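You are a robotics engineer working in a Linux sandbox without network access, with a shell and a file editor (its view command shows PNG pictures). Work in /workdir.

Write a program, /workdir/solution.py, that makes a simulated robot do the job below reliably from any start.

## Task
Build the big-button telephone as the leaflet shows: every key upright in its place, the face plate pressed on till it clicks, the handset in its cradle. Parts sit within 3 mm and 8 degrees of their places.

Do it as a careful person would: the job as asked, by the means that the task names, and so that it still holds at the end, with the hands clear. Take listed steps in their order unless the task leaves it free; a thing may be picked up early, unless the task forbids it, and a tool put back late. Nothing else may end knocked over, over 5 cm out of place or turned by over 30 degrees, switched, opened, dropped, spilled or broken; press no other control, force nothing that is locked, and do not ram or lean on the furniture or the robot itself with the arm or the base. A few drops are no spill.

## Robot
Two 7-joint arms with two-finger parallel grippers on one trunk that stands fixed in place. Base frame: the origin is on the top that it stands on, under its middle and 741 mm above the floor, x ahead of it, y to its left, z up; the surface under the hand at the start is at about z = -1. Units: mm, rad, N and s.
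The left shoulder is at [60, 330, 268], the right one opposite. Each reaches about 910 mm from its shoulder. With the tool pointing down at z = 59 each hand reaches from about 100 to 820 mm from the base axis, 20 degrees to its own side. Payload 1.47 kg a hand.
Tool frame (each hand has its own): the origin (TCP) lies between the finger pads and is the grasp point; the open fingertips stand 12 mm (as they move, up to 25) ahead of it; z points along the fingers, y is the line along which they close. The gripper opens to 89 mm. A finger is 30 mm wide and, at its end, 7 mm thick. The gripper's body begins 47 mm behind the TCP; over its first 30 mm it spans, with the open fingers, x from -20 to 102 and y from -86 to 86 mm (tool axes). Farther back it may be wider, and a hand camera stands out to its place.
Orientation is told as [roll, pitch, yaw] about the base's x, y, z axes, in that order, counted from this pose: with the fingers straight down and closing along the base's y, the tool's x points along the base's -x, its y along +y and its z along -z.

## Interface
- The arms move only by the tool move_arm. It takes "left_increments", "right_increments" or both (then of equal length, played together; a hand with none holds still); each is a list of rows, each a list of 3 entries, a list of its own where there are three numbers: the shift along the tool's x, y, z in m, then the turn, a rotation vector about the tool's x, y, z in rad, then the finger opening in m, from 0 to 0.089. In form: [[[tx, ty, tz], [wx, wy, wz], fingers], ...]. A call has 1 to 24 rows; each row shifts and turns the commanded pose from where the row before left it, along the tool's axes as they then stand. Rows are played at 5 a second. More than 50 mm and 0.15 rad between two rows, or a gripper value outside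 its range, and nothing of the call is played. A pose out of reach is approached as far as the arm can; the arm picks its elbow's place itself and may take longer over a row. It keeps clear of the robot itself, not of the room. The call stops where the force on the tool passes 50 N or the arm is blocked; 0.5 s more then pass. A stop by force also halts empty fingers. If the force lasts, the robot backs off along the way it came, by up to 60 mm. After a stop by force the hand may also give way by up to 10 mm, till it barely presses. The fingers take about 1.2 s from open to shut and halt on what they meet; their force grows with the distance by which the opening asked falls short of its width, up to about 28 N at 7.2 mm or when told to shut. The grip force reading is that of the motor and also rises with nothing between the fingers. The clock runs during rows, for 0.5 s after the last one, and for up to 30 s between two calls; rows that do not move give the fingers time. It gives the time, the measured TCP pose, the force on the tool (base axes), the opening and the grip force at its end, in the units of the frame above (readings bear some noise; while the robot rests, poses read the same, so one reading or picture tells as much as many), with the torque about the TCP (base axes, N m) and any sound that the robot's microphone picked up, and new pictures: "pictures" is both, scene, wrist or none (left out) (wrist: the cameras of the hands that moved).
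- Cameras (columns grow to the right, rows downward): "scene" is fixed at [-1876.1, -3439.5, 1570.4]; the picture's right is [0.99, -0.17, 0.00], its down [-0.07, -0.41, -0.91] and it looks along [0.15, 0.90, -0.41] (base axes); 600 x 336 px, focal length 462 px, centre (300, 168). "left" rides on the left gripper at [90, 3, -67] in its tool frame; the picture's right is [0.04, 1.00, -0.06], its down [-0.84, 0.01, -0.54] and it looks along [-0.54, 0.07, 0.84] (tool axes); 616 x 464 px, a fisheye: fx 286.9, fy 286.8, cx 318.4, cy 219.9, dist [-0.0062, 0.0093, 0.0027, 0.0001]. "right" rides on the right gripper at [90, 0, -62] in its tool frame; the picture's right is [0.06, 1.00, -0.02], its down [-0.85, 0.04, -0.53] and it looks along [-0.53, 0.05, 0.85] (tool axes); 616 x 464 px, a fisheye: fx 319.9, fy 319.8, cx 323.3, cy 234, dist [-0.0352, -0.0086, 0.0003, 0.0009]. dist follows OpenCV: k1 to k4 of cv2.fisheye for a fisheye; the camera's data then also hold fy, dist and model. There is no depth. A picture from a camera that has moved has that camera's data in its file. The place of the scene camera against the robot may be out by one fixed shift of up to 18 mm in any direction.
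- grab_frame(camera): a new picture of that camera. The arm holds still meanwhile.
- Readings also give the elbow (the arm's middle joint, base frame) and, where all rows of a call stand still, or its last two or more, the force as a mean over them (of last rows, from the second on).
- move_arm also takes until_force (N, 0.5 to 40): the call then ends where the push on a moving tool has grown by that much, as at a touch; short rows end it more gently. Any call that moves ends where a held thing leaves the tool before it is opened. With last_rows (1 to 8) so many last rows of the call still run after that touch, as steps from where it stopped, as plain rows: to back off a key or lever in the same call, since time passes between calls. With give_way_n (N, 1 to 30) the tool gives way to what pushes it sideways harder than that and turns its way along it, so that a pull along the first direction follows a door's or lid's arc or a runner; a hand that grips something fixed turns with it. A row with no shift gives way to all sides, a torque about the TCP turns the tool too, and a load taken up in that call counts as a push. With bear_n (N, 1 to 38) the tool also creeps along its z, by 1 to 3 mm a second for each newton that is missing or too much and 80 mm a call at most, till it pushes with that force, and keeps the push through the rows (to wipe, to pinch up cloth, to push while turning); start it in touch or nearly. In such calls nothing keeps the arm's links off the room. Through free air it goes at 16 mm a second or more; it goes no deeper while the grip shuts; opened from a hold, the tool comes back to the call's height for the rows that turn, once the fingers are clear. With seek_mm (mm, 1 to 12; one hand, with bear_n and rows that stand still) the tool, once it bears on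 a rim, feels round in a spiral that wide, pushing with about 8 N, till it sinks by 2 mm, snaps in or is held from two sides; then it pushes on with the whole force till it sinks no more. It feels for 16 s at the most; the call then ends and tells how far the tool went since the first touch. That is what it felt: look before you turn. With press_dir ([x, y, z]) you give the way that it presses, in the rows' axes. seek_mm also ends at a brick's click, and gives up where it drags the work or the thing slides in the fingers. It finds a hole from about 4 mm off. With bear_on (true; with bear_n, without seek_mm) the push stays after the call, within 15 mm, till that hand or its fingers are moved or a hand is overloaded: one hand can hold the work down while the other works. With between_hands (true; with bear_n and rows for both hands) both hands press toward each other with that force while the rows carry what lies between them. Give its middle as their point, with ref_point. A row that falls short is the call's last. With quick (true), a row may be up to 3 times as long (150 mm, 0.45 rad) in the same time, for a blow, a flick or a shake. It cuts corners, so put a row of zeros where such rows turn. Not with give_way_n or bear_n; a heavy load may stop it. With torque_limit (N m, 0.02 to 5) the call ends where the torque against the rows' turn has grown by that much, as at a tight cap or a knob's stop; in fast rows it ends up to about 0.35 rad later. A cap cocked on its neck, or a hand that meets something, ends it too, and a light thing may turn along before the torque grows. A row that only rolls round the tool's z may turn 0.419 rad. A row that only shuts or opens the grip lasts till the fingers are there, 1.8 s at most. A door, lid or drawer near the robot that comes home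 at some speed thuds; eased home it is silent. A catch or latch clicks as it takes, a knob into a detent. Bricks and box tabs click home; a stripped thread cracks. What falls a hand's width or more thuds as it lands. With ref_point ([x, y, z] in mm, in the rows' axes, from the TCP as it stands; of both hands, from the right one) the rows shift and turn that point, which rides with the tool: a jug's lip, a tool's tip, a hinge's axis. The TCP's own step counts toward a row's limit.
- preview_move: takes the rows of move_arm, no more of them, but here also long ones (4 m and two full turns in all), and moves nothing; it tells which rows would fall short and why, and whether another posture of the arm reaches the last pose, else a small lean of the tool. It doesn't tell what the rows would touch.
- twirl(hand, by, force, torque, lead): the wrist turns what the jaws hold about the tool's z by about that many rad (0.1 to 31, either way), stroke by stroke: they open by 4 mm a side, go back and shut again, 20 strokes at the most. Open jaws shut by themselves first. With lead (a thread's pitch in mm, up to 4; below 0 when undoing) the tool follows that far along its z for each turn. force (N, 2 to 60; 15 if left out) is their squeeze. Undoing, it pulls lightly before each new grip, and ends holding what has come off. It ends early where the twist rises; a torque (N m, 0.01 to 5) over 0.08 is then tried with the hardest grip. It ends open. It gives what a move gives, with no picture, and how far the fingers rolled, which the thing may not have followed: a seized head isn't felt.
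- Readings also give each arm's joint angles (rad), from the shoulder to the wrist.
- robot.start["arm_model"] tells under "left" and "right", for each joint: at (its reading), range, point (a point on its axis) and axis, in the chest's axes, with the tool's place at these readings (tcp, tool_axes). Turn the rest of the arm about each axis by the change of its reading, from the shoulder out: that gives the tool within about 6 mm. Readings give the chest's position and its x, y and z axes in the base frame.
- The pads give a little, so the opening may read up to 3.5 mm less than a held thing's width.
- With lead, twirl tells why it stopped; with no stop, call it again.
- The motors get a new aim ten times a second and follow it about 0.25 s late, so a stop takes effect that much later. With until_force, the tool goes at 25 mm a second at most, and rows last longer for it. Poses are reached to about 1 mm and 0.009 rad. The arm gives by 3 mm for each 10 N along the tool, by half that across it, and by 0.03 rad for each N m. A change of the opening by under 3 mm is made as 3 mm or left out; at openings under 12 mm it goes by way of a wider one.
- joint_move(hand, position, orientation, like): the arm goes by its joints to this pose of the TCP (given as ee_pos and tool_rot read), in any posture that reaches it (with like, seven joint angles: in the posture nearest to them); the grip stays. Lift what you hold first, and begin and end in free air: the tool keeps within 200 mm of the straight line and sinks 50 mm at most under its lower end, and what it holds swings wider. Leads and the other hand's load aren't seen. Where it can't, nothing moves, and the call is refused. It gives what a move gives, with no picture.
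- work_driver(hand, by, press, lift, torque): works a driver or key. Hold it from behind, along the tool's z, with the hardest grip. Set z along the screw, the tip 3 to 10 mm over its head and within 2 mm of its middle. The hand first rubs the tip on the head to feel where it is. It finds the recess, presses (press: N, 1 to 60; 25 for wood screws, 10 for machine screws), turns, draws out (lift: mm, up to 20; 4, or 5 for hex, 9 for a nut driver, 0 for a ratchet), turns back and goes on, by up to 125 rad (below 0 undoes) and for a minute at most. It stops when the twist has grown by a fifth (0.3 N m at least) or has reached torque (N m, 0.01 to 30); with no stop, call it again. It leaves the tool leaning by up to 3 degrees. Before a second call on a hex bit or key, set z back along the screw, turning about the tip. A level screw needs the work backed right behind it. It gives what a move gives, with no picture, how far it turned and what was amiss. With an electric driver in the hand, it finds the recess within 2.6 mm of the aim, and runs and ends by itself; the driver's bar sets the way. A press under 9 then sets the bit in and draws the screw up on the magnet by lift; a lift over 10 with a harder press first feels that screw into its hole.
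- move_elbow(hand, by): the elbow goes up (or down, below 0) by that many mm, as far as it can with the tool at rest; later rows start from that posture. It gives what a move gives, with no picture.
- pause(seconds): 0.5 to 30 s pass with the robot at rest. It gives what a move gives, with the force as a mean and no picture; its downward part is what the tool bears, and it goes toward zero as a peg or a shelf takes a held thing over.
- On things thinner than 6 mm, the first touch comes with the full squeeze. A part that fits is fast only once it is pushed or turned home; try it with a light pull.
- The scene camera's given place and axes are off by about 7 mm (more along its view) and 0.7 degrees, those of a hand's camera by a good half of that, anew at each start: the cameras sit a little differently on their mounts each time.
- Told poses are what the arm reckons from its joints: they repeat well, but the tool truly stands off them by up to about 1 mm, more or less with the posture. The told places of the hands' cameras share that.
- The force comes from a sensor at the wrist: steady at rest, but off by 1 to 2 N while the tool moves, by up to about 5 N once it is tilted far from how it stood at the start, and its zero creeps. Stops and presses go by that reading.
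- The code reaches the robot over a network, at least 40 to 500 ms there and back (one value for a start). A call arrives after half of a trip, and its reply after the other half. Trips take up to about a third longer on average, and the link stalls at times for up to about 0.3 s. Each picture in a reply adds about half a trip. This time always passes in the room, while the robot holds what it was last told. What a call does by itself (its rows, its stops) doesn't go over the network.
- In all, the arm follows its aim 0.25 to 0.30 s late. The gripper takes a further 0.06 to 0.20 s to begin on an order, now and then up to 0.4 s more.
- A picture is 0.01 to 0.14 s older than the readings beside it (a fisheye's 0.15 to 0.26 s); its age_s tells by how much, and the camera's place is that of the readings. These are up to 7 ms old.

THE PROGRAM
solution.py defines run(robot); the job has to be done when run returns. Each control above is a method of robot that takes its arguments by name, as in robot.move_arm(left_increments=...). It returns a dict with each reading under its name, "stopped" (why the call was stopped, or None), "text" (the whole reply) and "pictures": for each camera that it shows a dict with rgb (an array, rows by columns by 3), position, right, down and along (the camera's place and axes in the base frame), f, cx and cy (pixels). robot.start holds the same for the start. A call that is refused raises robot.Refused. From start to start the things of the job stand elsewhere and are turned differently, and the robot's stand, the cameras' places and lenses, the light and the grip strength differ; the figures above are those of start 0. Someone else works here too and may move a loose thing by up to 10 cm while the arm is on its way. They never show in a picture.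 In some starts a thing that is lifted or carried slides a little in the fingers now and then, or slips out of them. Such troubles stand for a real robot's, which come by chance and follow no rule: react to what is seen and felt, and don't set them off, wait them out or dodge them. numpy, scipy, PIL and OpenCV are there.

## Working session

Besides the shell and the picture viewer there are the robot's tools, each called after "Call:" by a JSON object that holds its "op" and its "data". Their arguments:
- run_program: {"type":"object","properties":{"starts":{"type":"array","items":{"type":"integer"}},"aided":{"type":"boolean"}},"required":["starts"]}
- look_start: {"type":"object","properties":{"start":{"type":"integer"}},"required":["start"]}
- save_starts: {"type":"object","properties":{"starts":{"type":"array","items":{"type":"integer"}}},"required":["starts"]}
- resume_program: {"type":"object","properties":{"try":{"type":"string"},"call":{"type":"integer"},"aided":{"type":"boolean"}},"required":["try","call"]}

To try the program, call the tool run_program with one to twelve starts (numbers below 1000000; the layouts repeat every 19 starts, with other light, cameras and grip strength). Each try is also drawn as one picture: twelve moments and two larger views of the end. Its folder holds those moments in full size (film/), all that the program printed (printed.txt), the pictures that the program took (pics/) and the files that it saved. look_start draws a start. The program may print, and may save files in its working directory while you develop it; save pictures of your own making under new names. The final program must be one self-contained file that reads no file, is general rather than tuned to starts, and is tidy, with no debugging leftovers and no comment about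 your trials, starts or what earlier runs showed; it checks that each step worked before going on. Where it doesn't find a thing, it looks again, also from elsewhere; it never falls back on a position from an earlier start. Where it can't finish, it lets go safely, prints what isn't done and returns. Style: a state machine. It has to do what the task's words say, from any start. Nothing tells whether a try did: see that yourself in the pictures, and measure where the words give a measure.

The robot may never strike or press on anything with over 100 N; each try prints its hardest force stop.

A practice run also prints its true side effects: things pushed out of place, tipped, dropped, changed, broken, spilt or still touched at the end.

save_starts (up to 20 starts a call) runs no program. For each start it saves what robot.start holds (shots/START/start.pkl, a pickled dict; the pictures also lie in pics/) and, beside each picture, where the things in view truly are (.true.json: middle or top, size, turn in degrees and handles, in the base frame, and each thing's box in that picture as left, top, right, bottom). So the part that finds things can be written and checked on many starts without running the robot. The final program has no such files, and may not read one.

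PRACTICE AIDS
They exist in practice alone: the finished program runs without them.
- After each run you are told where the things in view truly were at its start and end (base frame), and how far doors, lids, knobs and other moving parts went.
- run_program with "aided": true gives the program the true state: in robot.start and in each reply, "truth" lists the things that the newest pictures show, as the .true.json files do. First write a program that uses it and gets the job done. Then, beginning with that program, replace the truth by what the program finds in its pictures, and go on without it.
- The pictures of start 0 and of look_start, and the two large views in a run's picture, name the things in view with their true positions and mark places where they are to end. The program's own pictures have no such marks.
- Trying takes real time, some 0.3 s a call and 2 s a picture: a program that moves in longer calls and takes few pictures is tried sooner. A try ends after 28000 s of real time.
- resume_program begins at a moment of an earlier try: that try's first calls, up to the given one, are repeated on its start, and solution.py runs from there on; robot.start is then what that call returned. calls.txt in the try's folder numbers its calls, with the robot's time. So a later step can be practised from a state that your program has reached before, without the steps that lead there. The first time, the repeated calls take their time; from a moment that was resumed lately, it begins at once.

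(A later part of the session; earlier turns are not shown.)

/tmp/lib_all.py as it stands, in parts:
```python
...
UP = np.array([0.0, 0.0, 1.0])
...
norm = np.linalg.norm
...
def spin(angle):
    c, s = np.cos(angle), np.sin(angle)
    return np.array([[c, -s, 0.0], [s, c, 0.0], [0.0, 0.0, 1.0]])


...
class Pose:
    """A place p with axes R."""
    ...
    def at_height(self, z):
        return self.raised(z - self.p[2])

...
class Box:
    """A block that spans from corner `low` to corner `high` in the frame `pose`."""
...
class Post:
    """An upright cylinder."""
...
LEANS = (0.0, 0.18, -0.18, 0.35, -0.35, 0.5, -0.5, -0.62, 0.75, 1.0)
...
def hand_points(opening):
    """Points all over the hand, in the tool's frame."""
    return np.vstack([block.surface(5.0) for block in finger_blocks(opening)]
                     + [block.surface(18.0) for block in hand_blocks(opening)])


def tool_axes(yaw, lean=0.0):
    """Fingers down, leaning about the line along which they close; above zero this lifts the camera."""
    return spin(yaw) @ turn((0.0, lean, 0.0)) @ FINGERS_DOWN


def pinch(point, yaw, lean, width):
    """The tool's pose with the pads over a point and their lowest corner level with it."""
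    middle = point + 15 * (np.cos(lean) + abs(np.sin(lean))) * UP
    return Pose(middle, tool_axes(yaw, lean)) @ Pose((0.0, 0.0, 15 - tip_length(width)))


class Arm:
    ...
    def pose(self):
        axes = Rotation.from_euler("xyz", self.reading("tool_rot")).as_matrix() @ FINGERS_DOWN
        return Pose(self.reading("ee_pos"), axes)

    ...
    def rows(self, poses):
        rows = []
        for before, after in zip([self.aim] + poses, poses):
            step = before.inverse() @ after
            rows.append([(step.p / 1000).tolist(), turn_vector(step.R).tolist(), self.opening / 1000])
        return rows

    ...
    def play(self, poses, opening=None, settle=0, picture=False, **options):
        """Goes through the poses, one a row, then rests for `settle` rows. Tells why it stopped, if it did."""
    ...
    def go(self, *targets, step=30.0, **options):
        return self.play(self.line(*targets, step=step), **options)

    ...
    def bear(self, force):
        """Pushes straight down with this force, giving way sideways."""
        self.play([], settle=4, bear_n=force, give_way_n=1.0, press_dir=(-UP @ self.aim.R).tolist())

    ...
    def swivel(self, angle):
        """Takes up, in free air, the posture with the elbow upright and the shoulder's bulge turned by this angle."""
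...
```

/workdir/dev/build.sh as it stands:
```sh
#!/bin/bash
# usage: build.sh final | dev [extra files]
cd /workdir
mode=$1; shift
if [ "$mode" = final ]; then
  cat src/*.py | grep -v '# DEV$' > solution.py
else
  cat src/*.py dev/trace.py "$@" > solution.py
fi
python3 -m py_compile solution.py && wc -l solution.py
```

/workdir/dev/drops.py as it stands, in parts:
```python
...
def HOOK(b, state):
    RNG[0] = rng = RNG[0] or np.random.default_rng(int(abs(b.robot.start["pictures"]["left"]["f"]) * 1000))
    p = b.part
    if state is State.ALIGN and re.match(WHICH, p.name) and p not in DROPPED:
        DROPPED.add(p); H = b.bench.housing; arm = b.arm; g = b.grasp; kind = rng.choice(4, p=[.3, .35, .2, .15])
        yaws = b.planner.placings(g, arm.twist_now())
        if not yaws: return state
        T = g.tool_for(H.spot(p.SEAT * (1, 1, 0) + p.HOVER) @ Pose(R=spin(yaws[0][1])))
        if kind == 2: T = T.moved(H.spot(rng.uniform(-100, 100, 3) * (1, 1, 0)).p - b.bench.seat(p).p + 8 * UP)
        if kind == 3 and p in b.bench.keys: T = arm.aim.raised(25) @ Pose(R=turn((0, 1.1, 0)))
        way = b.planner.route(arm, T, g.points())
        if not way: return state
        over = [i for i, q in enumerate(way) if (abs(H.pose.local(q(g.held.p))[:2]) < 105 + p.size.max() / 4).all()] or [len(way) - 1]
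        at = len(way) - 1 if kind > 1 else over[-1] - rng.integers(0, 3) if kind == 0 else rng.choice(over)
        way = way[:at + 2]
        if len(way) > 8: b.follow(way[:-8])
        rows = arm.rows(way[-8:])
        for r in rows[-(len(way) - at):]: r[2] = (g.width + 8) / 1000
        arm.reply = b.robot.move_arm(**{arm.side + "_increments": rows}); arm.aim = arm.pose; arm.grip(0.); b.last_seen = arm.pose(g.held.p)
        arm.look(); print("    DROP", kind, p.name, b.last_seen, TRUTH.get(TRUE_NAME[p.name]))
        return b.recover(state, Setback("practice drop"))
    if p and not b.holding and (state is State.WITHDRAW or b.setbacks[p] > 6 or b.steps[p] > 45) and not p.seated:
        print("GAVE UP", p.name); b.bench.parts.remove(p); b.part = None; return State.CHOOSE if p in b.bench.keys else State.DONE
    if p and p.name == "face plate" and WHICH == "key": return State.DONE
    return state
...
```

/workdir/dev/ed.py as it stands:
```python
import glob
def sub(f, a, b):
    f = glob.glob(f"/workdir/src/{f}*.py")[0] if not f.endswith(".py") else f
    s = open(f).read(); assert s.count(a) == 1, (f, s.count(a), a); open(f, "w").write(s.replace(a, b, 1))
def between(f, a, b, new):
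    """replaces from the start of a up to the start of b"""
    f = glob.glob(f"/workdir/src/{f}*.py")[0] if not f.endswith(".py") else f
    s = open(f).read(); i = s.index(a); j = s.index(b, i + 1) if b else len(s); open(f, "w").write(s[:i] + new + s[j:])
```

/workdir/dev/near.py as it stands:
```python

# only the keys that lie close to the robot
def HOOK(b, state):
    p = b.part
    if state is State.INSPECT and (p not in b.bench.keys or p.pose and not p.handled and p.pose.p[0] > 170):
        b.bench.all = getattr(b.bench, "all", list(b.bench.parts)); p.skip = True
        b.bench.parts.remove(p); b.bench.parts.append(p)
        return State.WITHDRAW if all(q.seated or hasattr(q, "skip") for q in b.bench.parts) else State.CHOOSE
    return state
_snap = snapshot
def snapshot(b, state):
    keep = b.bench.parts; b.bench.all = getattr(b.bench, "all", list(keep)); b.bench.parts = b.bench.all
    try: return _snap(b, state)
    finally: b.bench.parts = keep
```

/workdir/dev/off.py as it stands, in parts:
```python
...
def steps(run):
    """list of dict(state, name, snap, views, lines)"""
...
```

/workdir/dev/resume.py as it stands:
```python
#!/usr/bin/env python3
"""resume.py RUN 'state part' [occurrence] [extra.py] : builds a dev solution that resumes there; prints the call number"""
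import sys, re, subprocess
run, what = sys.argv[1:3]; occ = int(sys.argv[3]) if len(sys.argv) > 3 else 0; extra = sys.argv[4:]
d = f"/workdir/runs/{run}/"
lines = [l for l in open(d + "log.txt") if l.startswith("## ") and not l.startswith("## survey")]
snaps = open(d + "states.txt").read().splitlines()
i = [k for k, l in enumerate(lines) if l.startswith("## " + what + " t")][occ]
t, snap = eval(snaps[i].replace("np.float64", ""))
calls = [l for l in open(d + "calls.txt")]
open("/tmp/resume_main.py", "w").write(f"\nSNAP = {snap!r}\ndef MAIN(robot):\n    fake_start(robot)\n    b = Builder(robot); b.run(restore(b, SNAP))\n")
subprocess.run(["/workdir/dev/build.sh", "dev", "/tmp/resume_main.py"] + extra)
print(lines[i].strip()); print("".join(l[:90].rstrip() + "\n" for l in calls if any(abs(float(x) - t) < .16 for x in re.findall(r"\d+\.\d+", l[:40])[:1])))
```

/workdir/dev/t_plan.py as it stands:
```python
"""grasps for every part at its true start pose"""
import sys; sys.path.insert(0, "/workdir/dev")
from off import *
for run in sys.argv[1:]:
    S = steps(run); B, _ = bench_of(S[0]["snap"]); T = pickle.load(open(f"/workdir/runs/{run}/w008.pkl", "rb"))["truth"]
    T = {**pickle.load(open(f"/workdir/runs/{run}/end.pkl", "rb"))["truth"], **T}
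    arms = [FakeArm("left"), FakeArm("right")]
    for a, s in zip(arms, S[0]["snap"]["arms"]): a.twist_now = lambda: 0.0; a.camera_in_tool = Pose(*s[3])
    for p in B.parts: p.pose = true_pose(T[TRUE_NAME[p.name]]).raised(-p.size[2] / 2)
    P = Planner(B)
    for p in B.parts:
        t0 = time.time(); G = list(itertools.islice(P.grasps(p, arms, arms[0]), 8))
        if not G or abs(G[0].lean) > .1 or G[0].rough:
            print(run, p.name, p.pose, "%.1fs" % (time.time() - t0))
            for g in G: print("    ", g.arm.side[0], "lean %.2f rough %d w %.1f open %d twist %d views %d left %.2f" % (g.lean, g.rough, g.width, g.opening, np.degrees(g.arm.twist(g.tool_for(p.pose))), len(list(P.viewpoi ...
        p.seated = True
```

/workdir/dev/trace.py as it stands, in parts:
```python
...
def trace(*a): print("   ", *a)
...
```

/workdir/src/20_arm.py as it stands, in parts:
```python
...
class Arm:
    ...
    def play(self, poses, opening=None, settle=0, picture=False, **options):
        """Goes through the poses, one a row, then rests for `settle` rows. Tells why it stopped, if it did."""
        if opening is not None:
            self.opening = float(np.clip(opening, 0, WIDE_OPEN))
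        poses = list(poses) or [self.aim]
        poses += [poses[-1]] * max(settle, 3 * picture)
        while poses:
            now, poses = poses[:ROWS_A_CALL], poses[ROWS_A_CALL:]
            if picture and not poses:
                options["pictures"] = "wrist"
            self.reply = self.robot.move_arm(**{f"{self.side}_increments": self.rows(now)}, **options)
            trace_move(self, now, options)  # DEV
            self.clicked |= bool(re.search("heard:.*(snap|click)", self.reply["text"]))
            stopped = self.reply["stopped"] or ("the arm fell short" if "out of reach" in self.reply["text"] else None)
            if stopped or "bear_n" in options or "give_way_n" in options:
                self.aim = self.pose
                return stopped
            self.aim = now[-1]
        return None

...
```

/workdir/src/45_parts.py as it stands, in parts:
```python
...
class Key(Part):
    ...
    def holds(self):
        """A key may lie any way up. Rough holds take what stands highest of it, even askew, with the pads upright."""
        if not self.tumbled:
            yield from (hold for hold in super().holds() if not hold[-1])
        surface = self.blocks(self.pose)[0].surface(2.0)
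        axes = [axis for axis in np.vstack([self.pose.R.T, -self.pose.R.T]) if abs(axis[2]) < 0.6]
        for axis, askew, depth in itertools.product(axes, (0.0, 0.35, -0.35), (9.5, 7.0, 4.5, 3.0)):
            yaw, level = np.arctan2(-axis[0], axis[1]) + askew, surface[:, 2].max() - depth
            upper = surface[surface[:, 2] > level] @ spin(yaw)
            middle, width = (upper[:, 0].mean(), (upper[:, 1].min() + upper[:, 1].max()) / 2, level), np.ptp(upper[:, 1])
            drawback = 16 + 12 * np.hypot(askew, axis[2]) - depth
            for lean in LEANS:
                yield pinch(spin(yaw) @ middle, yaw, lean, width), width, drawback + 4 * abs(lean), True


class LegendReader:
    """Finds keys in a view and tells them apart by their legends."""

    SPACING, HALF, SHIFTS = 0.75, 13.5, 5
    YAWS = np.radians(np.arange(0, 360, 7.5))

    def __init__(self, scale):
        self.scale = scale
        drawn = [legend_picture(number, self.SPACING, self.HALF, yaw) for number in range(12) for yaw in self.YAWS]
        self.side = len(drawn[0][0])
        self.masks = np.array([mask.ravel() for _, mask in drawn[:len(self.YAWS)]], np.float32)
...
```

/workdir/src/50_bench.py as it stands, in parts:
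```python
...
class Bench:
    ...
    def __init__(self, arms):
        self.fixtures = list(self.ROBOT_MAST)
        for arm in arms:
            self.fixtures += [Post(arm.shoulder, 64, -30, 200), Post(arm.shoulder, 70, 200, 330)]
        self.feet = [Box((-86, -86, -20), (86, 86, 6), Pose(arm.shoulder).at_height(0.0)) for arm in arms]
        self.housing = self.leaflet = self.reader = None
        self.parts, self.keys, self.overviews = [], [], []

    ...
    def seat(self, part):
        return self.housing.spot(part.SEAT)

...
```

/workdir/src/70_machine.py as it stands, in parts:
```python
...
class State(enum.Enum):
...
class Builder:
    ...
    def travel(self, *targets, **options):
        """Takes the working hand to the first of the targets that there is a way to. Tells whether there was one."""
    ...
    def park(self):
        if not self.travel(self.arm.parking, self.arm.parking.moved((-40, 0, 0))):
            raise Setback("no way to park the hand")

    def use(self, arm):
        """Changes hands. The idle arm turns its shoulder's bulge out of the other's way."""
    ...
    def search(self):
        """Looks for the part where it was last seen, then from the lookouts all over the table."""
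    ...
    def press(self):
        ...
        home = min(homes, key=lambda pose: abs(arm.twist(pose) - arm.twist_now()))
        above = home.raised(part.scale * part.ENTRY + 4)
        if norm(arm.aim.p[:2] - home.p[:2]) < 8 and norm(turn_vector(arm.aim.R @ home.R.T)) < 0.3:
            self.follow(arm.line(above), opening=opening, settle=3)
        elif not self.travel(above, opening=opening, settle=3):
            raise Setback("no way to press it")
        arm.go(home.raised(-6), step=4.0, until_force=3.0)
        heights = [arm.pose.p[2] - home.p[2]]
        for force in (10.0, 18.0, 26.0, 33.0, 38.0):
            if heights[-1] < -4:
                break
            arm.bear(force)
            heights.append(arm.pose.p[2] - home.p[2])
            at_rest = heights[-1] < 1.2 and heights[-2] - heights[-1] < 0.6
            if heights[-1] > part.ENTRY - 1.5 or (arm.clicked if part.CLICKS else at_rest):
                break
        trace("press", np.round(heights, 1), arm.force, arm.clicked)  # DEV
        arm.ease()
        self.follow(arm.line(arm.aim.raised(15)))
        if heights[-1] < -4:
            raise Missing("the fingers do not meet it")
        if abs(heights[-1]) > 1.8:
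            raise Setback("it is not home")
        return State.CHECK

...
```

Call:
{"op": "run_program", "data": {"starts": [25,36,5], "aided": true}}

```text
start 25: the program ran to its end; ended at 522 s after 250 calls; force stops 0; side effects: none; picture: runs/021_start25/film.png
truly, at the start (base frame, mm): telephone circuit board middle [484.0, -220.0, 10.0], turned -141.0 degrees; display module middle [376.0, -427.0, 7.0], turned -103.0 degrees; speaker capsule middle [433.0, 262.0, 4.0], turned -108.0 degrees; one keycap middle [331.0, -169.0, 5.0], turned 71.0 degrees; two keycap middle [456.0, 95.0, 5.0], turned 52.0 degrees; three keycap middle [226.0, -317.0, 5.0], turned -153.0 degrees; four keycap middle [199.0, -258.0, -2.0], turned 42.0 degrees; five keycap middle [443.0, -408.0, 5.0], turned 137.0 degrees; six keycap middle [335.0, -231.0, 5.0], turned 55.0 degrees; seven keycap middle [299.0, -425.0, 5.0], turned 79.0 degrees; eight keycap middle [518.0, -425.0, 5.0], turned 128.0 degrees; nine keycap middle [273.0, -224.0, 5.0], turned -146.0 degrees; star keycap middle [223.0, -129.0, 5.0], turned 32.0 degrees; zero keycap middle [389.0, -144.0, 5.0], turned 132.0 degrees; hash keycap middle [136.0, -272.0, -2.0], turned -99.0 degrees; cordless handset middle [314.0, 410.0, 16.0], turned -117.0 degrees
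truly, at the end (base frame, mm): telephone circuit board middle [484.0, -220.0, 10.0], turned -141.0 degrees; display module middle [376.0, -427.0, 7.0], turned -103.0 degrees; speaker capsule middle [433.0, 262.0, 4.0], turned -108.0 degrees; one keycap middle [331.0, -169.0, 5.0], turned 71.0 degrees; two keycap middle [456.0, 95.0, 5.0], turned 52.0 degrees; three keycap middle [226.0, -317.0, 5.0], turned -153.0 degrees; four keycap middle [199.0, -258.0, -2.0], turned 42.0 degrees; five keycap middle [443.0, -408.0, 5.0], turned 137.0 degrees; six keycap middle [335.0, -231.0, 5.0], turned 55.0 degrees; seven keycap middle [299.0, -425.0, 5.0], turned 79.0 degrees; eight keycap middle [518.0, -425.0, 5.0], turned 128.0 degrees; nine keycap middle [273.0, -224.0, 5.0], turned -146.0 degrees; star keycap middle [224.0, -129.0, 5.0], turned 32.0 degrees; zero keycap middle [389.0, -144.0, 5.0], turned 132.0 degrees; hash keycap middle [136.0, -272.0, -2.0], turned -99.0 degrees; cordless handset middle [314.0, 410.0, 16.0], turned -117.0 degrees

start 36: the program ran to its end; ended at 279 s after 154 calls; force stops 0; side effects: none; picture: runs/021_start36/film.png
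truly, at the start (base frame, mm): telephone circuit board middle [479.0, -125.0, 13.0], turned -147.0 degrees; display module middle [449.0, -229.0, 12.0], turned -164.0 degrees; speaker capsule middle [436.0, 417.0, 8.0], turned -116.0 degrees; one keycap middle [554.0, -252.0, 6.0], turned -134.0 degrees; two keycap middle [356.0, -27.0, 10.0], turned -141.0 degrees; three keycap middle [211.0, -312.0, 10.0], turned 129.0 degrees; four keycap middle [373.0, -311.0, 10.0], turned 64.0 degrees; five keycap middle [478.0, 117.0, 10.0], turned -43.0 degrees; six keycap middle [514.0, 0.0, 10.0], turned -113.0 degrees; seven keycap middle [114.0, -191.0, 2.0], turned -161.0 degrees; eight keycap middle [274.0, -255.0, 10.0], turned -101.0 degrees; nine keycap middle [78.0, 32.0, 2.0], turned 78.0 degrees; star keycap middle [324.0, -75.0, 10.0], turned -151.0 degrees; zero keycap middle [289.0, -335.0, 10.0], turned -54.0 degrees; hash keycap middle [154.0, -124.0, 2.0], turned -79.0 degrees; cordless handset middle [328.0, 484.0, 21.0], turned -180.0 degrees
truly, at the end (base frame, mm): telephone circuit board middle [478.0, -125.0, 13.0], turned -148.0 degrees; display module middle [449.0, -229.0, 12.0], turned -164.0 degrees; speaker capsule middle [436.0, 417.0, 8.0], turned -116.0 degrees; one keycap middle [555.0, -252.0, 6.0], turned -134.0 degrees; two keycap middle [356.0, -27.0, 10.0], turned -141.0 degrees; three keycap middle [211.0, -312.0, 10.0], turned 129.0 degrees; four keycap middle [373.0, -311.0, 10.0], turned 64.0 degrees; five keycap middle [478.0, 117.0, 10.0], turned -43.0 degrees; six keycap middle [514.0, 0.0, 10.0], turned -113.0 degrees; seven keycap middle [280.0, 99.0, 32.0], turned -87.0 degrees; eight keycap middle [274.0, -255.0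, 10.0], turned -101.0 degrees; nine keycap middle [283.0, 35.0, 32.0], turned -87.0 degrees; star keycap middle [324.0, -75.0, 10.0], turned -151.0 degrees; zero keycap middle [289.0, -335.0, 10.0], turned -54.0 degrees; hash keycap middle [257.0, 33.0, 32.0], turned -87.0 degrees; cordless handset middle [328.0, 484.0, 21.0], turned -180.0 degrees

start 5: the program ran to its end; ended at 340 s after 162 calls; force stops 1, the hardest at 63 N; side effects: none; picture: runs/021_start5/film.png
truly, at the start (base frame, mm): telephone circuit board middle [463.0, -137.0, 11.0], turned 77.0 degrees; display module middle [465.0, -305.0, 8.0], turned 36.0 degrees; speaker capsule middle [475.0, 360.0, 5.0], turned 4.0 degrees; one keycap middle [459.0, 37.0, 6.0], turned -66.0 degrees; two keycap middle [319.0, -49.0, 6.0], turned 163.0 degrees; three keycap middle [394.0, -207.0, 6.0], turned -19.0 degrees; four keycap middle [80.0, -176.0, -2.0], turned -36.0 degrees; five keycap middle [509.0, -212.0, 6.0], turned 55.0 degrees; six keycap middle [489.0, -15.0, 6.0], turned 123.0 degrees; seven keycap middle [200.0, -146.0, 6.0], turned 110.0 degrees; eight keycap middle [467.0, 185.0, 6.0], turned 64.0 degrees; nine keycap middle [121.0, -71.0, -2.0], turned -129.0 degrees; star keycap middle [312.0, -167.0, 6.0], turned 5.0 degrees; hash keycap middle [127.0, -225.0, -2.0], turned 44.0 degrees; cordless handset middle [345.0, 500.0, 20.0], turned -96.0 degrees; face plate middle [311.0, 318.0, 15.0], turned -88.0 degrees
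truly, at the end (base frame, mm): telephone circuit board middle [463.0, -137.0, 11.0], turned 77.0 degrees; display module middle [465.0, -305.0, 8.0], turned 36.0 degrees; one keycap middle [460.0, 37.0, 6.0], turned -66.0 degrees; two keycap middle [320.0, -49.0, 6.0], turned 163.0 degrees; three keycap middle [394.0, -207.0, 6.0], turned -19.0 degrees; four keycap middle [308.0, 104.0, 29.0], turned -90.0 degrees; five keycap middle [509.0, -212.0, 6.0], turned 55.0 degrees; six keycap middle [489.0, -15.0, 6.0], turned 123.0 degrees; seven keycap middle [200.0, -146.0, 6.0], turned 110.0 degrees; eight keycap middle [467.0, 185.0, 6.0], turned 64.0 degrees; nine keycap middle [282.0, 38.0, 29.0], turned -90.0 degrees; star keycap middle [312.0, -167.0, 6.0], turned 5.0 degrees; zero keycap middle [256.0, 71.0, 29.0], turned -90.0 degrees; hash keycap middle [256.0, 38.0, 29.0], turned -90.0 degrees; cordless handset middle [345.0, 500.0, 20.0], turned -96.0 degrees; face plate middle [311.0, 318.0, 15.0], turned -88.0 degrees
```

```bash
cd /workdir && grep -B9 -A4 -m1 -E "stopped in row.*(50|limit|passed|exceed)" runs/021_start5/log.txt | sed -E 's/ +/ /g; s/ e \[[^]]*\]//; s/ cpu .*//' | cut -c1-290; grep -E "^key|preview|^## (pick|inspect) key #|grasp lean" runs/021_start25/log.txt | sed -E 's/ +/ /g; s/preview (.)[a-z]* hand would fall short: row [0-9, ]*\(row ([0-9]+): ([^;]*);.*/pv \1 \3/; s/ t[0-9.]* cpu .*//' | uniq -c | head -24
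```

```text
 mv l t223.4 n5 [280.6 39.8 59. ] rot [ -0.2 0.3 -179.5] F [-0.3 -0.1 -0.5] w 30.0 0.1 q [-0.9 0.1 1.8 2.6 -0.1 0.5 1. ] {'give_way_n': 1.5} 
 mv l t224.6 n2 [280.9 40.1 70.5] rot [ -0.1 0.3 -179.5] F [-0.2 -0.3 -0.7] w 30.0 0.1 q [-1. 0.1 1.9 2.6 -0.3 0.6 1.1] 
## press key 9 t224.6
 mv l t226.2 n4 [282.1 36.9 74.5] rot [ -0.2 -0.2 -179.5] F [ 0.1 -0.3 -0.6] w 0.0 21.7 q [-1. 0.1 1.9 2.6 -0.2 0.6 1.1] 
 mv l t227.8 n6 [282.2 36.6 66.3] rot [ -0.2 -0.2 -179.5] F [-0.2 -0.2 -0.4] w 0.0 21.4 q [-0.9 0.1 1.8 2.6 -0.2 0.6 1. ] {'until_force': 3.0} stopped in row 4 (left hand): the force on the tool changed by as much as was asked; the commanded pose now lies on the row's line, as far along as
 mv l t229.6 n5 [282.8 35.2 63.8] rot [ -0.1 -0.1 -179.5] F [-0.9 1.1 9.6] w 0.0 21.3 q [-0.9 0.1 1.8 2.6 -0.1 0.6 1. ] {'bear_n': 10.0, 'give_way_n': 1.0} 
 mv l t231.4 n5 [282.1 37. 60.4] rot [ -0.6 -0.5 -179.5] F [-1.6 3.4 17.4] w 0.0 22.0 q [-0.8 0. 1.8 2.6 -0. 0.6 0.9] {'bear_n': 18.0, 'give_way_n': 1.0} 
 mv l t233.3 n5 [282. 37.3 60. ] rot [ -1. -1. -179.6] F [-10.8 8.6 44.5] w 0.0 22.1 q [-0.8 -0. 1.7 2.6 0. 0.6 0.9] {'bear_n': 26.0, 'give_way_n': 1.0} 
 press [ 6.1 3.6 0.2 -0.2] [-10.8 8.6 44.5] False
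 mv l t234.8 n5 [278.7 40.9 60.4] rot [ -1.3 -0.4 -179.5] F [-1.4 2.3 4.9] w 0.0 21.5 q [-0.8 0.1 1.7 2.6 -0.2 0.6 1.1] {'bear_n': 26.0, 'give_way_n': 1.0} stopped in row 5 (left hand): the force on the tool passed its limit at 63 N (the readings are from after the stop); the commanded pos
 mv l t236.6 n5 [278.7 41.7 60.5] rot [ -1.2 -0.3 -179.5] F [0. 0.1 1.1] w 0.0 21.2 q [-0.8 0.1 1.7 2.6 -0.2 0.6 1.1] {'bear_n': 1.0, 'give_way_n': 1.0} ['stops so far: 1, the hardest at 63 N']
 mv l t237.7 n1 [278.2 42.2 75.1] rot [ -1.1 -0.3 -179.5] F [0.2 0. 0. ] w 0.0 21.9 q [-1. 0.2 1.9 2.6 -0.3 0.6 1.2] ['stops so far: 1, the hardest at 63 N']
## check key 9 t237.7
 mv l t239.4 n4 [277.7 41.8 96.1] rot [ -1. -0.2 -179.5] F [-0.3 -0.5 -0.5] w 59.6 0.0 q [-1.1 0.3 2. 2.6 -0.4 0.7 1.3] ['stops so far: 1, the hardest at 63 N']
      2 ## inspect key #
      1 ## pick key #
      6  pv l the arm would meet the robot's body
      1 key #, pick: the arm fell short
      1 ## inspect key #
      1 ## pick key #
      1 key #, pick: stopped in row 17 (right hand): the arm was blocked (arm near the robot's body); the commanded pose is now the measured one
      1 ## inspect key #
      1 ## pick key #
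      6  pv r the arm would meet the robot's body
      1 key #, pick: stopped in row 18 (right hand): the arm was blocked (arm near the robot's body); the commanded pose is now the measured one
      1 ## inspect key #
      1 ## pick key #
      3  pv l the arm would meet the robot's body
      1 key #, pick: the arm fell short
      1 ## inspect key #
      1 ## pick key #
      1 key #, pick: stopped in row 19 (left hand): the arm was blocked (arm near the robot's body); the commanded pose is now the measured one
      1 ## inspect key #
      1 ## pick key #
      9  pv l the arm would meet the robot's body
      1 key #, pick: the arm fell short
      1 ## inspect key #
      1 ## pick key #
```

```bash
cd /workdir && grep -B2 -E "^key #, pick" runs/021_start25/log.txt | grep -v -E "^--|^key|^##|preview" | sed -E 's/ +/ /g; s/ F \[[^]]*\]//; s/ cpu .*//; s/; the commanded.*//; s/hand out of reach, approached as far as the arm can//; s/ t[0-9.]* / /' | cut -c1-220 | head -14; grep -h "^    press" runs/01[3-6]*/log.txt runs/020*/log.txt | python3 -c "
import sys,re,numpy as np,collections
R=[]
for l in sys.stdin:
    a=re.findall(r'\[([^]]*)\]',l); h=np.array(a[0].split(),float); f=np.array(a[1].split(),float)
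    if 'True' not in l and len(h)>2: R.append((len(h),h[-2],h[-1],f[2]))
R=np.array(R)
for n in (3,4,5,6):
    r=R[R[:,0]==n]; print(n,len(r),'last drop',np.percentile(r[:,1]-r[:,2],(5,50,95)).round(1),'end',np.percentile(r[:,2],(5,50,95)).round(1),'F',np.percentile(r[:,3],(5,50,95,100)).round(0))
"
```

```text
 mv l n24 [275.4 -31.3 81.3] rot [ 10.6 -4.9 125.6] e [ 0.3 -0.8 0.4] w 42.0 0.1 q [ 0.7 0.1 0.3 2.3 0.2 0.8 -0.1] 
 mv l n19 [ 153.2 -270.2 69.8] rot [ -0.2 -20.1 -119.5] e [14.9 -0.8 25. ] w 42.0 0.0 q [1.3 0.5 0.1 1.9 0.4 0.5 2.1] ["left : row 16 (row 16: the arm would meet the robot's body; short by 28.0 mm and 0.0 rad)"]
 mv r n20 [ 163.6 -265.2 80.4] rot [ -3.9 -33.6 -113.2] e [23.7 1.6 34.3] w 42.4 0.1 q [ 0.2 -0.5 0.6 2.9 0.1 1.2 -0.5] stopped in row 17 (right hand): the arm was blocked (arm near the robot's body)
 mv r n20 [ 160.6 -266.2 78.2] rot [ -1.7 -35. -117. ] e [20.6 0.9 31.9] w 41.6 0.1 q [ 0.2 -0.5 0.6 2.9 0.1 1.2 -0.4] stopped in row 18 (right hand): the arm was blocked (arm near the robot's body)
 mv l n24 [277.2 -25.3 83. ] rot [ 17.5 -1.6 126. ] e [-0.6 -0.3 0.2] w 42.4 0.1 q [ 0.6 0.1 0.3 2.4 0.4 0.7 -0.4] ['stops so far: 2']
 mv l n19 [ 157.3 -268.7 76.4] rot [ 0. -35.5 -118.9] e [18.2 -1.1 31.7] w 42.4 0.1 q [1.1 0.5 0.3 2. 0.9 0.3 1.5] ["left : row 16 (row 16: the arm would meet the robot's body; short by 36.0 mm and 0.0 rad)", 'stops so f
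 mv l n21 [ 160.3 -265.2 76.9] rot [-2.5 55.7 57.5] e [19.6 0.1 35.2] w 42.0 0.0 q [ 0.2 1.1 1.2 2.2 0.5 -0.1 -1.8] stopped in row 19 (left hand): the arm was blocked (arm near the robot's body)
 mv l n24 [283.9 -11.6 80.7] rot [ 10.5 -4.5 117.8] e [-0.1 0.7 -0.1] w 41.6 0.1 q [ 0.7 0.1 0.3 2.4 0.2 0.8 -0.3] ['stops so far: 3']
 mv l n20 [ 151.8 -269.1 67. ] rot [ 0. -20. -119.5] e [13.4 0.5 22.9] w 41.6 0.0 q [1.3 0.5 0.1 1.9 0.4 0.5 2.1] ["left : row 17 (row 17: the arm would meet the robot's body; short by 26.0 mm and 0.0 rad)", 'stops so fa
 mv r n20 [ 161.4 -266.8 79.9] rot [ -2.8 -34.5 -114.8] e [21.6 0.2 33.7] w 42.4 0.2 q [ 0.3 -0.5 0.6 2.9 0.1 1.2 -0.5] stopped in row 17 (right hand): the arm was blocked (arm near the robot's body)
 mv l n24 [284.8 -9.6 81.8] rot [ 14.1 -2.3 118.5] e [0. 1.1 0.1] w 42.4 0.0 q [ 0.6 0.1 0.3 2.4 0.3 0.8 -0.4] ['stops so far: 4']
 mv l n20 [ 154.1 -267.7 68.9] rot [ -0.3 -28.7 -118.5] e [15.2 0.7 24.4] w 42.4 0.0 q [1.2 0.5 0.2 2. 0.7 0.3 1.8] ["left : row 17 (row 17: the arm would meet the robot's body; short by 29.0 mm and 0.0 rad)", 'stops so 
 mv r n20 [ 161.2 -266.5 78.7] rot [ -1.9 -34.9 -116.5] e [21.2 0.6 32.3] w 41.6 0.1 q [ 0.2 -0.5 0.7 2.9 0.1 1.2 -0.4] stopped in row 18 (right hand): the arm was blocked (arm near the robot's body)
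 mv l n24 [278. -24.3 83.4] rot [ 17.5 -1.7 125.5] e [0.1 0.5 0.5] w 42.0 0.0 q [ 0.6 0.1 0.3 2.4 0.4 0.7 -0.4] ['stops so far: 5']
3 79 last drop [0.1 0.3 0.5] end [-0.2  0.2  0.8] F [15. 17. 31. 36.]
4 156 last drop [0.1 0.2 0.4] end [-0.6  0.1  0.6] F [23. 25. 38. 38.]
5 1 last drop [0.1 0.1 0.1] end [-0.7 -0.7 -0.7] F [32. 32. 32. 32.]Traceback (most recent call last):
  File "<string>", line 9, in <module>
    r=R[R[:,0]==n]; print(n,len(r),'last drop',np.percentile(r[:,1]-r[:,2],(5,50,95)).round(1),'end',np.percentile(r[:,2],(5,50,95)).round(1),'F',np.percentile(r[:,3],(5,50,95,100)).round(0))
                                               ~~~~~~~~~~~~~^^^^^^^^^^^^^^^^^^^^^^^^^
    return _quantile_unchecked(
        a, q, axis, out, overwrite_input, method, keepdims, weights)
    return _ureduce(a,
                    func=_quantile_ureduce_func,
    ...<5 lines>...
                    overwrite_input=overwrite_input,
                    method=method)
    r = func(a, **kwargs)
    result = _quantile(arr,
                       quantiles=q,
    ...<2 lines>...
                       out=out,
                       weights=wgt)
    slices_having_nans = np.isnan(arr[-1, ...])
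                                  ~~~^^^^^^^^^
IndexError: index -1 is out of bounds for axis 0 with size 0
```

```bash
cd /workdir && cat > dev/x6.py <<'EOF'

def HOOK(b, state):
    col = np.array([60., -330, 0]); out = open("probe.txt", "w")
    for arm in b.arms:
        b.use(arm)
        for az, z, dyaw, lean, op in [(37, 45, 180, l, o) for l in (0, -.18, -.35, -.62) for o in (0, 38, 89)] + [(37, 45, 205, -.35, 38), (37, 45, 225, -.35, 33), (37, 45, 155, -.35, 38), (37, 45, 135, -.35, 33), (37, 90, 180, -.35, 38), (37, 45, 0, .75, 38), (37, 45, 0, 1., 38), (80, 25, 180, -.35, 38), (80, 45, 180, -.35, 38)]:
            if arm.side == "right" and (op == 89 or op == 0 or az == 80): continue
            u = spin(np.radians(az))[:, 0]; P = lambda r, z=z: Pose(col + r * u + z * UP, tool_axes(np.radians(az + dyaw), lean))
            try:
                if arm.elbow_swing > 1.0: b.park(); arm.swivel(0.)
                if not b.travel(P(175, max(z, 55)), opening=op, settle=4): print(arm.side, az, z, dyaw, lean, op, "no way", file=out); continue
                pv = None
                for r in range(140, 70, -3):
                    t = b.robot.preview_move(**{arm.side + "_increments": arm.rows([P(140, max(z, 45)), P(r)])})["text"]
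                    if "fall short" in t: pv = r; break
                    ok = t
                why = arm.play([P(160, max(z, 50)), P(148, max(z, 45)), P(140, max(z, 45))] + [P(r) for r in range(137, 76, -3)], until_force=6.)
                r = norm((arm.pose.p - col)[:2]); pts = arm.pose(hand_points(op)); d = norm((pts - col)[:, :2], axis=1)
                print(arm.side[0], az, z, dyaw, lean, op, "preview fails at", pv, "reached %.0f nearest %.0f at" % (r, d.min()), hand_points(op)[d.argmin()].round(), (why or "")[:60], file=out)
                arm.go(P(175, max(z, 55)), step=10.)
            except Setback as e: print(arm.side, az, z, dyaw, lean, op, str(e)[:70], file=out)
    print(ok, file=out); out.close(); b.park()
    return State.DONE
EOF
python3 dev/resume.py 021_start25 'inspect key #' 0 dev/x6.py
```

```text
2082 solution.py
## inspect key # t103.0 cpu 23 real 167
45 103.0 s move_arm
```

Call:
{"op": "resume_program", "data": {"try": "021_start25", "call": 45, "aided": true}}

```text
start 25: the program ran to its end; ended at 655 s after 587 calls; force stops 0; side effects: none; picture: runs/022_start25/film.png
truly, at the start (base frame, mm): telephone circuit board middle [484.0, -220.0, 10.0], turned -141.0 degrees; display module middle [376.0, -427.0, 7.0], turned -103.0 degrees; speaker capsule middle [433.0, 262.0, 4.0], turned -108.0 degrees; one keycap middle [331.0, -169.0, 5.0], turned 71.0 degrees; two keycap middle [456.0, 95.0, 5.0], turned 52.0 degrees; three keycap middle [226.0, -317.0, 5.0], turned -153.0 degrees; four keycap middle [199.0, -258.0, -2.0], turned 42.0 degrees; five keycap middle [443.0, -408.0, 5.0], turned 137.0 degrees; six keycap middle [335.0, -231.0, 5.0], turned 55.0 degrees; seven keycap middle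 [299.0, -425.0, 5.0], turned 79.0 degrees; eight keycap middle [518.0, -425.0, 5.0], turned 128.0 degrees; nine keycap middle [273.0, -224.0, 5.0], turned -146.0 degrees; star keycap middle [223.0, -129.0, 5.0], turned 32.0 degrees; zero keycap middle [389.0, -144.0, 5.0], turned 132.0 degrees; hash keycap middle [136.0, -272.0, -2.0], turned -99.0 degrees; cordless handset middle [314.0, 410.0, 16.0], turned -117.0 degrees
truly, at the end (base frame, mm): telephone circuit board middle [484.0, -220.0, 10.0], turned -141.0 degrees; display module middle [376.0, -427.0, 7.0], turned -103.0 degrees; speaker capsule middle [433.0, 262.0, 4.0], turned -108.0 degrees; one keycap middle [331.0, -169.0, 5.0], turned 71.0 degrees; two keycap middle [456.0, 95.0, 5.0], turned 52.0 degrees; three keycap middle [226.0, -317.0, 5.0], turned -153.0 degrees; four keycap middle [199.0, -258.0, -2.0], turned 42.0 degrees; five keycap middle [443.0, -408.0, 5.0], turned 137.0 degrees; six keycap middle [335.0, -231.0, 5.0], turned 55.0 degrees; seven keycap middle [299.0, -425.0, 5.0], turned 79.0 degrees; eight keycap middle [518.0, -425.0, 5.0], turned 128.0 degrees; nine keycap middle [273.0, -224.0, 5.0], turned -146.0 degrees; star keycap middle [224.0, -129.0, 5.0], turned 32.0 degrees; zero keycap middle [389.0, -144.0, 5.0], turned 132.0 degrees; hash keycap middle [136.0, -272.0, -2.0], turned -99.0 degrees; cordless handset middle [314.0, 410.0, 16.0], turned -117.0 degrees
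```

```bash
cd /workdir && sed -E 's/ +/ /g; s/stopped in row [0-9]* \([a-z ]*\): //' runs/022*/probe.txt | cut -c1-250
```

```text
l 37 45 180 0 0 preview fails at 122 reached 124 nearest 83 at [ -42. 8. -120.] the arm fell short
l 37 45 180 0 38 preview fails at 122 reached 124 nearest 83 at [ -42. -8. -290.] the arm fell short
l 37 45 180 0 89 preview fails at 122 reached 125 nearest 83 at [ -42. 8. -120.] the arm fell short
l 37 45 180 -0.18 0 preview fails at 104 reached 109 nearest 89 at [ -42. -8. -120.] the arm fell short
l 37 45 180 -0.18 38 preview fails at 104 reached 108 nearest 90 at [ -42. 8. -120.] the arm fell short
l 37 45 180 -0.18 89 preview fails at 104 reached 109 nearest 90 at [ -42. 8. -120.] the arm fell short
l 37 45 180 -0.35 0 preview fails at 98 reached 102 nearest 79 at [-15. 0. 24.] 
l 37 45 180 -0.35 38 preview fails at 95 reached 101 nearest 81 at [-15. -19. 24.] 
l 37 45 180 -0.35 89 preview fails at 89 reached 93 nearest 87 at [-15. -44. 12.] 
l 37 45 180 -0.62 0 preview fails at 101 reached 108 nearest 82 at [-15. 0. 24.] 
l 37 45 180 -0.62 38 preview fails at 104 reached 108 nearest 84 at [-15. -19. 24.] 
l 37 45 180 -0.62 89 preview fails at 86 reached 91 nearest 84 at [-15. 44. 12.] 
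l 37 45 205 -0.35 38 preview fails at 101 reached 106 nearest 76 at [-15. -26. 24.] the arm fell short
l 37 45 225 -0.35 33 preview fails at 107 reached 111 nearest 73 at [-16. -72. -28.] 
l 37 45 155 -0.35 38 preview fails at 104 reached 110 nearest 80 at [-15. 26. 24.] the arm fell short
l 37 45 135 -0.35 33 preview fails at 107 reached 112 nearest 74 at [-16. 72. -28.] 
l 37 90 180 -0.35 38 preview fails at 98 reached 104 nearest 84 at [-15. 19. 24.] 
l 37 45 0 0.75 38 preview fails at 104 reached 109 nearest 63 at [106. 0. -47.] 
l 37 45 0 1.0 38 preview fails at 104 reached 110 nearest 83 at [ 15. -19. 24.] 
l 80 25 180 -0.35 38 preview fails at 83 reached 88 nearest 68 at [-15. -19. 24.] 
l 80 45 180 -0.35 38 preview fails at 86 reached 91 nearest 72 at [-15. -19. 24.] 
r 37 45 180 0 38 preview fails at 140 reached 171 nearest 130 at [ -42. 8. -120.] the arm fell short
r 37 45 180 -0.18 38 preview fails at 119 reached 120 nearest 100 at [ -42. 8. -120.] the arm fell short
r 37 45 180 -0.35 38 preview fails at 98 reached 101 nearest 81 at [-15. 19. 24.] 
r 37 45 180 -0.62 38 preview fails at 104 reached 108 nearest 84 at [-15. 19. 24.] 
r 37 45 205 -0.35 38 preview fails at 104 reached 106 nearest 76 at [-15. -26. 24.] the arm fell short
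r 37 45 225 -0.35 33 preview fails at 107 reached 111 nearest 73 at [-16. -72. -28.] 
r 37 45 155 -0.35 38 preview fails at 107 reached 111 nearest 81 at [-15. 26. 24.] the arm fell short
r 37 45 135 -0.35 33 preview fails at 110 reached 112 nearest 74 at [-16. 72. -28.] 
r 37 90 180 -0.35 38 preview fails at 98 reached 104 nearest 84 at [-15. -19. 24.] 
r 37 45 0 0.75 38 preview fails at 104 reached 109 nearest 63 at [106. 0. -47.] 
r 37 45 0 1.0 38 preview fails at 104 reached 110 nearest 84 at [ 15. -19. 24.] 
every row is in reach
```

```bash
cd /workdir && grep -h -o -E "\[[\"'][a-z].*" runs/022*/log.txt runs/02[01]*/log.txt runs/016*/log.txt | sed -E "s/[0-9.]+/N/g; s/(left|right)/S/g; s/(N, )+/N, /g; s/, 'stops so far[^']*'//" | sort | uniq -c | sort -rn | cut -c1-260 | head -20
```

```text
     90 ['stops so far: N']
     84 ['stops so far: N, the hardest at N N']
     20 ["S hand out of reach, approached as far as the arm can: row N (row N: the arm would meet the robot's body; short by N mm and N rad)"]
      5 ['heard: snap']
      3 ['the S tool went since the first touch: [N, -N, -N]']
      3 ['the S tool went since the first touch: [-N, -N]']
      2 ['the S tool went since the first touch: [N, -N]']
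      2 ['the S tool went since the first touch: [-N, -N, -N]']
      1 ['heard: thud, thud']
      1 ['S hand out of reach, approached as far as the arm can: row N (row N: the arm would meet the other arm; short by N mm and N rad)']
      1 ['S hand out of reach, approached as far as the arm can: row N (row N: joint N, N at its end (N is at the shoulder); short by N mm and N rad)']
      1 ['S hand out of reach, approached as far as the arm can: row N (row N: joint N at its end (N is at the shoulder); short by N mm and N rad)']
      1 ["refused"])
```

```bash
cd /workdir && grep "until_force" runs/022*/log.txt | sed -n '6,8p' | sed -E 's/ +/ /g' | cut -c1-300; sed -n '/^13[0-9] /p' runs/022*/calls.txt | head -3 | cut -c1-200
```

```text
 mv l t177.1 n24 [ 147.3 -264.8 45.4] rot [ 0.2 -10.3 -143.1] e [25.8 18.9 0.4] F [0.1 0. 0.5] w 88.8 0.0 q [ 0.7 0.8 0.7 1.7 -0.5 0.8 2.3] {'until_force': 6.0} ["left hand out of reach, approached as far as the arm can: row 15 (row 15: the arm would meet the robot's body; short by 3.0 mm and 0.0 ra
 mv l t190.3 n24 [ 141.2 -268.7 45.7] rot [ -0.2 -20.2 -142.7] e [19.7 15. 0.7] F [ 0.2 -0.2 0.5] w 0.0 21.4 q [ 0.6 0.8 0.8 1.8 -0.4 0.6 2.2] {'until_force': 6.0} 
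 mv l t204.8 n24 [ 141.5 -269.8 45. ] rot [ -0.2 -20.2 -142.7] e [20. 13.9 0. ] F [0.4 0. 0.8] w 38.0 0.1 q [ 0.6 0.8 0.8 1.8 -0.4 0.6 2.2] {'until_force': 6.0} 
130 171.9 s preview_move
131 172.0 s preview_move
132 172.2 s preview_move
```

```bash
cd /workdir && export OMP_NUM_THREADS=1 OPENBLAS_NUM_THREADS=1 && cat runs/016*/log.txt runs/020*/log.txt | grep "  mv " | grep -v -E "stopped|bear_n|give_way|swivel|out of reach" | python3 -c "
import sys,re,numpy as np
L=sys.stdin.readlines(); E=np.array([np.linalg.norm(np.array(re.search(r' e \[([^]]*)\]',l).group(1).split(),float)) for l in L])
print(len(E),np.percentile(E,(50,99,99.9,100)))
for i in np.argsort(-E)[:5]: print(re.sub(' +',' ',L[i])[:200].rstrip())
"
PYTHONPATH=dev python3 - <<'EOF'
from ed import *
sub("50", "self.fixtures += [Post(arm.shoulder, 64, -30, 200), Post(arm.shoulder, 70, 200, 330)]", '''foot = Pose(arm.shoulder).at_height(0.0)
            self.fixtures += [Box((-57, -57, -30), (57, 57, 200), foot), Post(foot.p, 64, -30, 200),
                              Post(foot.p, 70, 200, 330)]
            self.feet.append(Box((-86, -86, -20), (86, 86, 6), foot))''')
sub("50", "        self.feet = [Box((-86, -86, -20), (86, 86, 6), Pose(arm.shoulder).at_height(0.0)) for arm in arms]\n", "")
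sub("50", "self.fixtures = list(self.ROBOT_MAST)", "self.fixtures, self.feet = list(self.ROBOT_MAST), []")
between("45", "            middle, width = (upper", "\n\nclass LegendReader", '''            across, width = (upper[:, 1].min() + upper[:, 1].max()) / 2, np.ptp(upper[:, 1])
            for lean, aside in itertools.product(LEANS, (0.0, 9.0, -9.0)):
                tool = pinch(spin(yaw) @ (upper[:, 0].mean() + aside, across, level), yaw, lean, width)
                yield tool, width, 16 + 12 * np.hypot(askew, axis[2]) - depth + (4 + abs(aside)) * (abs(lean) + 0.3), True
''')
EOF
python3 dev/t_plan.py 016_start25
```

```text
4736 [0.70710678 3.13783217 5.40145163 9.62185013]
 mv l t2401.5 n2 [ 451.4 -101.7 34.5] rot [ 0.9 -35.1 9.2] e [-1.3 0.8 -9.5] F [ 2.8 -4.7 -14.7] w 27.2 27.7 q [ 0.6 0.6 0.4 1.9 -1.3 0.8 -1. ]
 mv l t2405.8 n17 [ 383.1 -139.5 56.2] rot [-0.4 57.6 50.1] e [ 1.3 -0.6 8.4] F [-0.6 0.1 0. ] w 0.0 23.1 q [-0.3 1.2 1.1 1.9 -0. 0.7 -1.7]
 mv r t2269.7 n17 [ 290.7 -103.8 80.1] rot [ 0.2 0. 10.5] e [1.1 1. 6.3] F [-1.4 -2.3 11.2] w 25.6 28.3 q [ 0.7 -0.2 0. 2.8 0. 0.6 -2.6]
 mv r t1041.5 n15 [ 312.3 -136.4 53. ] rot [-0.7 57.8 93.9] e [1.4 0.5 5.5] F [ 0.4 -3.3 15.3] w 26.4 27.5 q [ 0.5 0.6 0.6 2.1 -0.7 1.6 3. ]
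 mv l t1097.4 n21 [485.1 438.6 331.7] rot [ 0. 0. 179.8] e [ 5.1 -1.4 1.7] F [-1.1 -0.6 0.8] w 34.4 0.1 q [-0.2 -0.1 -0.1 1.9 -0. 1.4 -0.2]
016_start25 key # (136.0, -272.0, -8.5) yaw -99.0 tilt 0.0 0.9s
     l lean -0.35 rough 1 w 25.5 open 42 twist 65 views 0 left 0.00 (148.1, -273.9, 23.2) yaw 171.0 tilt 159.9
     l lean -0.18 rough 1 w 30.3 open 46 twist 88 views 2 left 0.00 (146.5, -270.0, 21.6) yaw -168.9 tilt 169.7
     l lean -0.35 rough 1 w 25.5 open 42 twist 65 views 0 left 0.00 (148.1, -273.9, 25.7) yaw 171.0 tilt 159.9
     l lean -0.35 rough 1 w 30.3 open 46 twist 84 views 2 left 0.00 (148.0, -269.7, 23.0) yaw -168.9 tilt 159.9
     l lean -0.18 rough 1 w 30.3 open 46 twist 88 views 2 left 0.00 (146.5, -270.0, 24.1) yaw -168.9 tilt 169.7
     l lean -0.35 rough 1 w 25.5 open 42 twist 65 views 0 left 0.00 (148.1, -273.9, 28.2) yaw 171.0 tilt 159.9
     l lean -0.35 rough 1 w 25.5 open 42 twist 65 views 0 left 0.00 (148.1, -273.9, 29.7) yaw 171.0 tilt 159.9
     l lean -0.50 rough 1 w 30.3 open 46 twist 81 views 3 left 0.00 (149.2, -269.4, 23.6) yaw -168.9 tilt 151.4
```

```bash
cd /workdir && PYTHONPATH=dev python3 - <<'EOF'
from ed import *
sub("20", '''            stopped = self.reply["stopped"] or ("the arm fell short" if "out of reach" in self.reply["text"] else None)
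''', '''            short = "out of reach" in self.reply["text"] or norm(self.pose.p - now[-1].p) > 8
            stopped = self.reply["stopped"] or ("the arm fell short" if short else None)
''')
between("70", "        for force in (10.0, 18.0, 26.0, 33.0, 38.0):", "        trace(\"press\"", '''        for force in (10.0, 18.0, 26.0, 33.0, 38.0):
            if heights[-1] < -4:
                break
            nearly_home = heights[-1] < 0.8 and not part.CLICKS
            arm.bear(force - 4 * nearly_home)
            heights.append(arm.pose.p[2] - home.p[2])
            at_rest = heights[-1] < 1.2 and heights[-2] - heights[-1] < 0.6
            if heights[-1] > part.ENTRY - 1.5 or (arm.clicked if part.CLICKS else at_rest):
                break
''')
sub("/workdir/dev/drops.py", 'print("GAVE UP", p.name); b.bench.parts.remove(p); b.part = None; return State.CHOOSE if p in b.bench.keys else State.DONE', 'print("GAVE UP", p.name); return State.WITHDRAW')
sub("/workdir/dev/drops.py", 'WHICH == "key": return State.DONE', 'WHICH == "key": return State.WITHDRAW')
sub("/workdir/dev/drops.py", 'b.setbacks[p] > 6 or b.steps[p] > 45', 'b.setbacks[p] > 8 or b.steps[p] > 70')
sub("/workdir/dev/drops.py", 'b.bench.seat(p).p + 8 * UP)', 'b.bench.seat(p).p + 12 * UP)')
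EOF
python3 dev/resume.py 021_start25 'inspect key #' 0 dev/near.py
```

```text
2077 solution.py
## inspect key # t103.0 cpu 23 real 167
45 103.0 s move_arm
```

Call:
{"op": "resume_program", "data": {"try": "021_start25", "call": 45, "aided": true}}

```text
start 25: the program ran to its end; ended at 532 s after 305 calls; force stops 0; side effects: none; picture: runs/023_start25/film.png
truly, at the start (base frame, mm): telephone circuit board middle [484.0, -220.0, 10.0], turned -141.0 degrees; display module middle [376.0, -427.0, 7.0], turned -103.0 degrees; speaker capsule middle [433.0, 262.0, 4.0], turned -108.0 degrees; one keycap middle [331.0, -169.0, 5.0], turned 71.0 degrees; two keycap middle [456.0, 95.0, 5.0], turned 52.0 degrees; three keycap middle [226.0, -317.0, 5.0], turned -153.0 degrees; four keycap middle [199.0, -258.0, -2.0], turned 42.0 degrees; five keycap middle [443.0, -408.0, 5.0], turned 137.0 degrees; six keycap middle [335.0, -231.0, 5.0], turned 55.0 degrees; seven keycap middle [299.0, -425.0, 5.0], turned 79.0 degrees; eight keycap middle [518.0, -425.0, 5.0], turned 128.0 degrees; nine keycap middle [273.0, -224.0, 5.0], turned -146.0 degrees; star keycap middle [223.0, -129.0, 5.0], turned 32.0 degrees; zero keycap middle [389.0, -144.0, 5.0], turned 132.0 degrees; hash keycap middle [136.0, -272.0, -2.0], turned -99.0 degrees; cordless handset middle [314.0, 410.0, 16.0], turned -117.0 degrees
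truly, at the end (base frame, mm): telephone circuit board middle [484.0, -220.0, 10.0], turned -141.0 degrees; display module middle [376.0, -427.0, 7.0], turned -103.0 degrees; speaker capsule middle [433.0, 262.0, 4.0], turned -108.0 degrees; one keycap middle [331.0, -169.0, 5.0], turned 71.0 degrees; two keycap middle [456.0, 95.0, 5.0], turned 52.0 degrees; three keycap middle [226.0, -317.0, 5.0], turned -153.0 degrees; four keycap middle [199.0, -258.0, -2.0], turned 42.0 degrees; five keycap middle [443.0, -408.0, 5.0], turned 137.0 degrees; six keycap middle [335.0, -231.0, 5.0], turned 55.0 degrees; seven keycap middle [299.0, -425.0, 5.0], turned 79.0 degrees; eight keycap middle [518.0, -425.0, 5.0], turned 128.0 degrees; nine keycap middle [273.0, -224.0, 5.0], turned -146.0 degrees; star keycap middle [224.0, -129.0, 5.0], turned 32.0 degrees; zero keycap middle [389.0, -144.0, 5.0], turned 132.0 degrees; hash keycap middle [136.0, -272.0, -2.0], turned -99.0 degrees; cordless handset middle [314.0, 410.0, 16.0], turned -117.0 degrees
```

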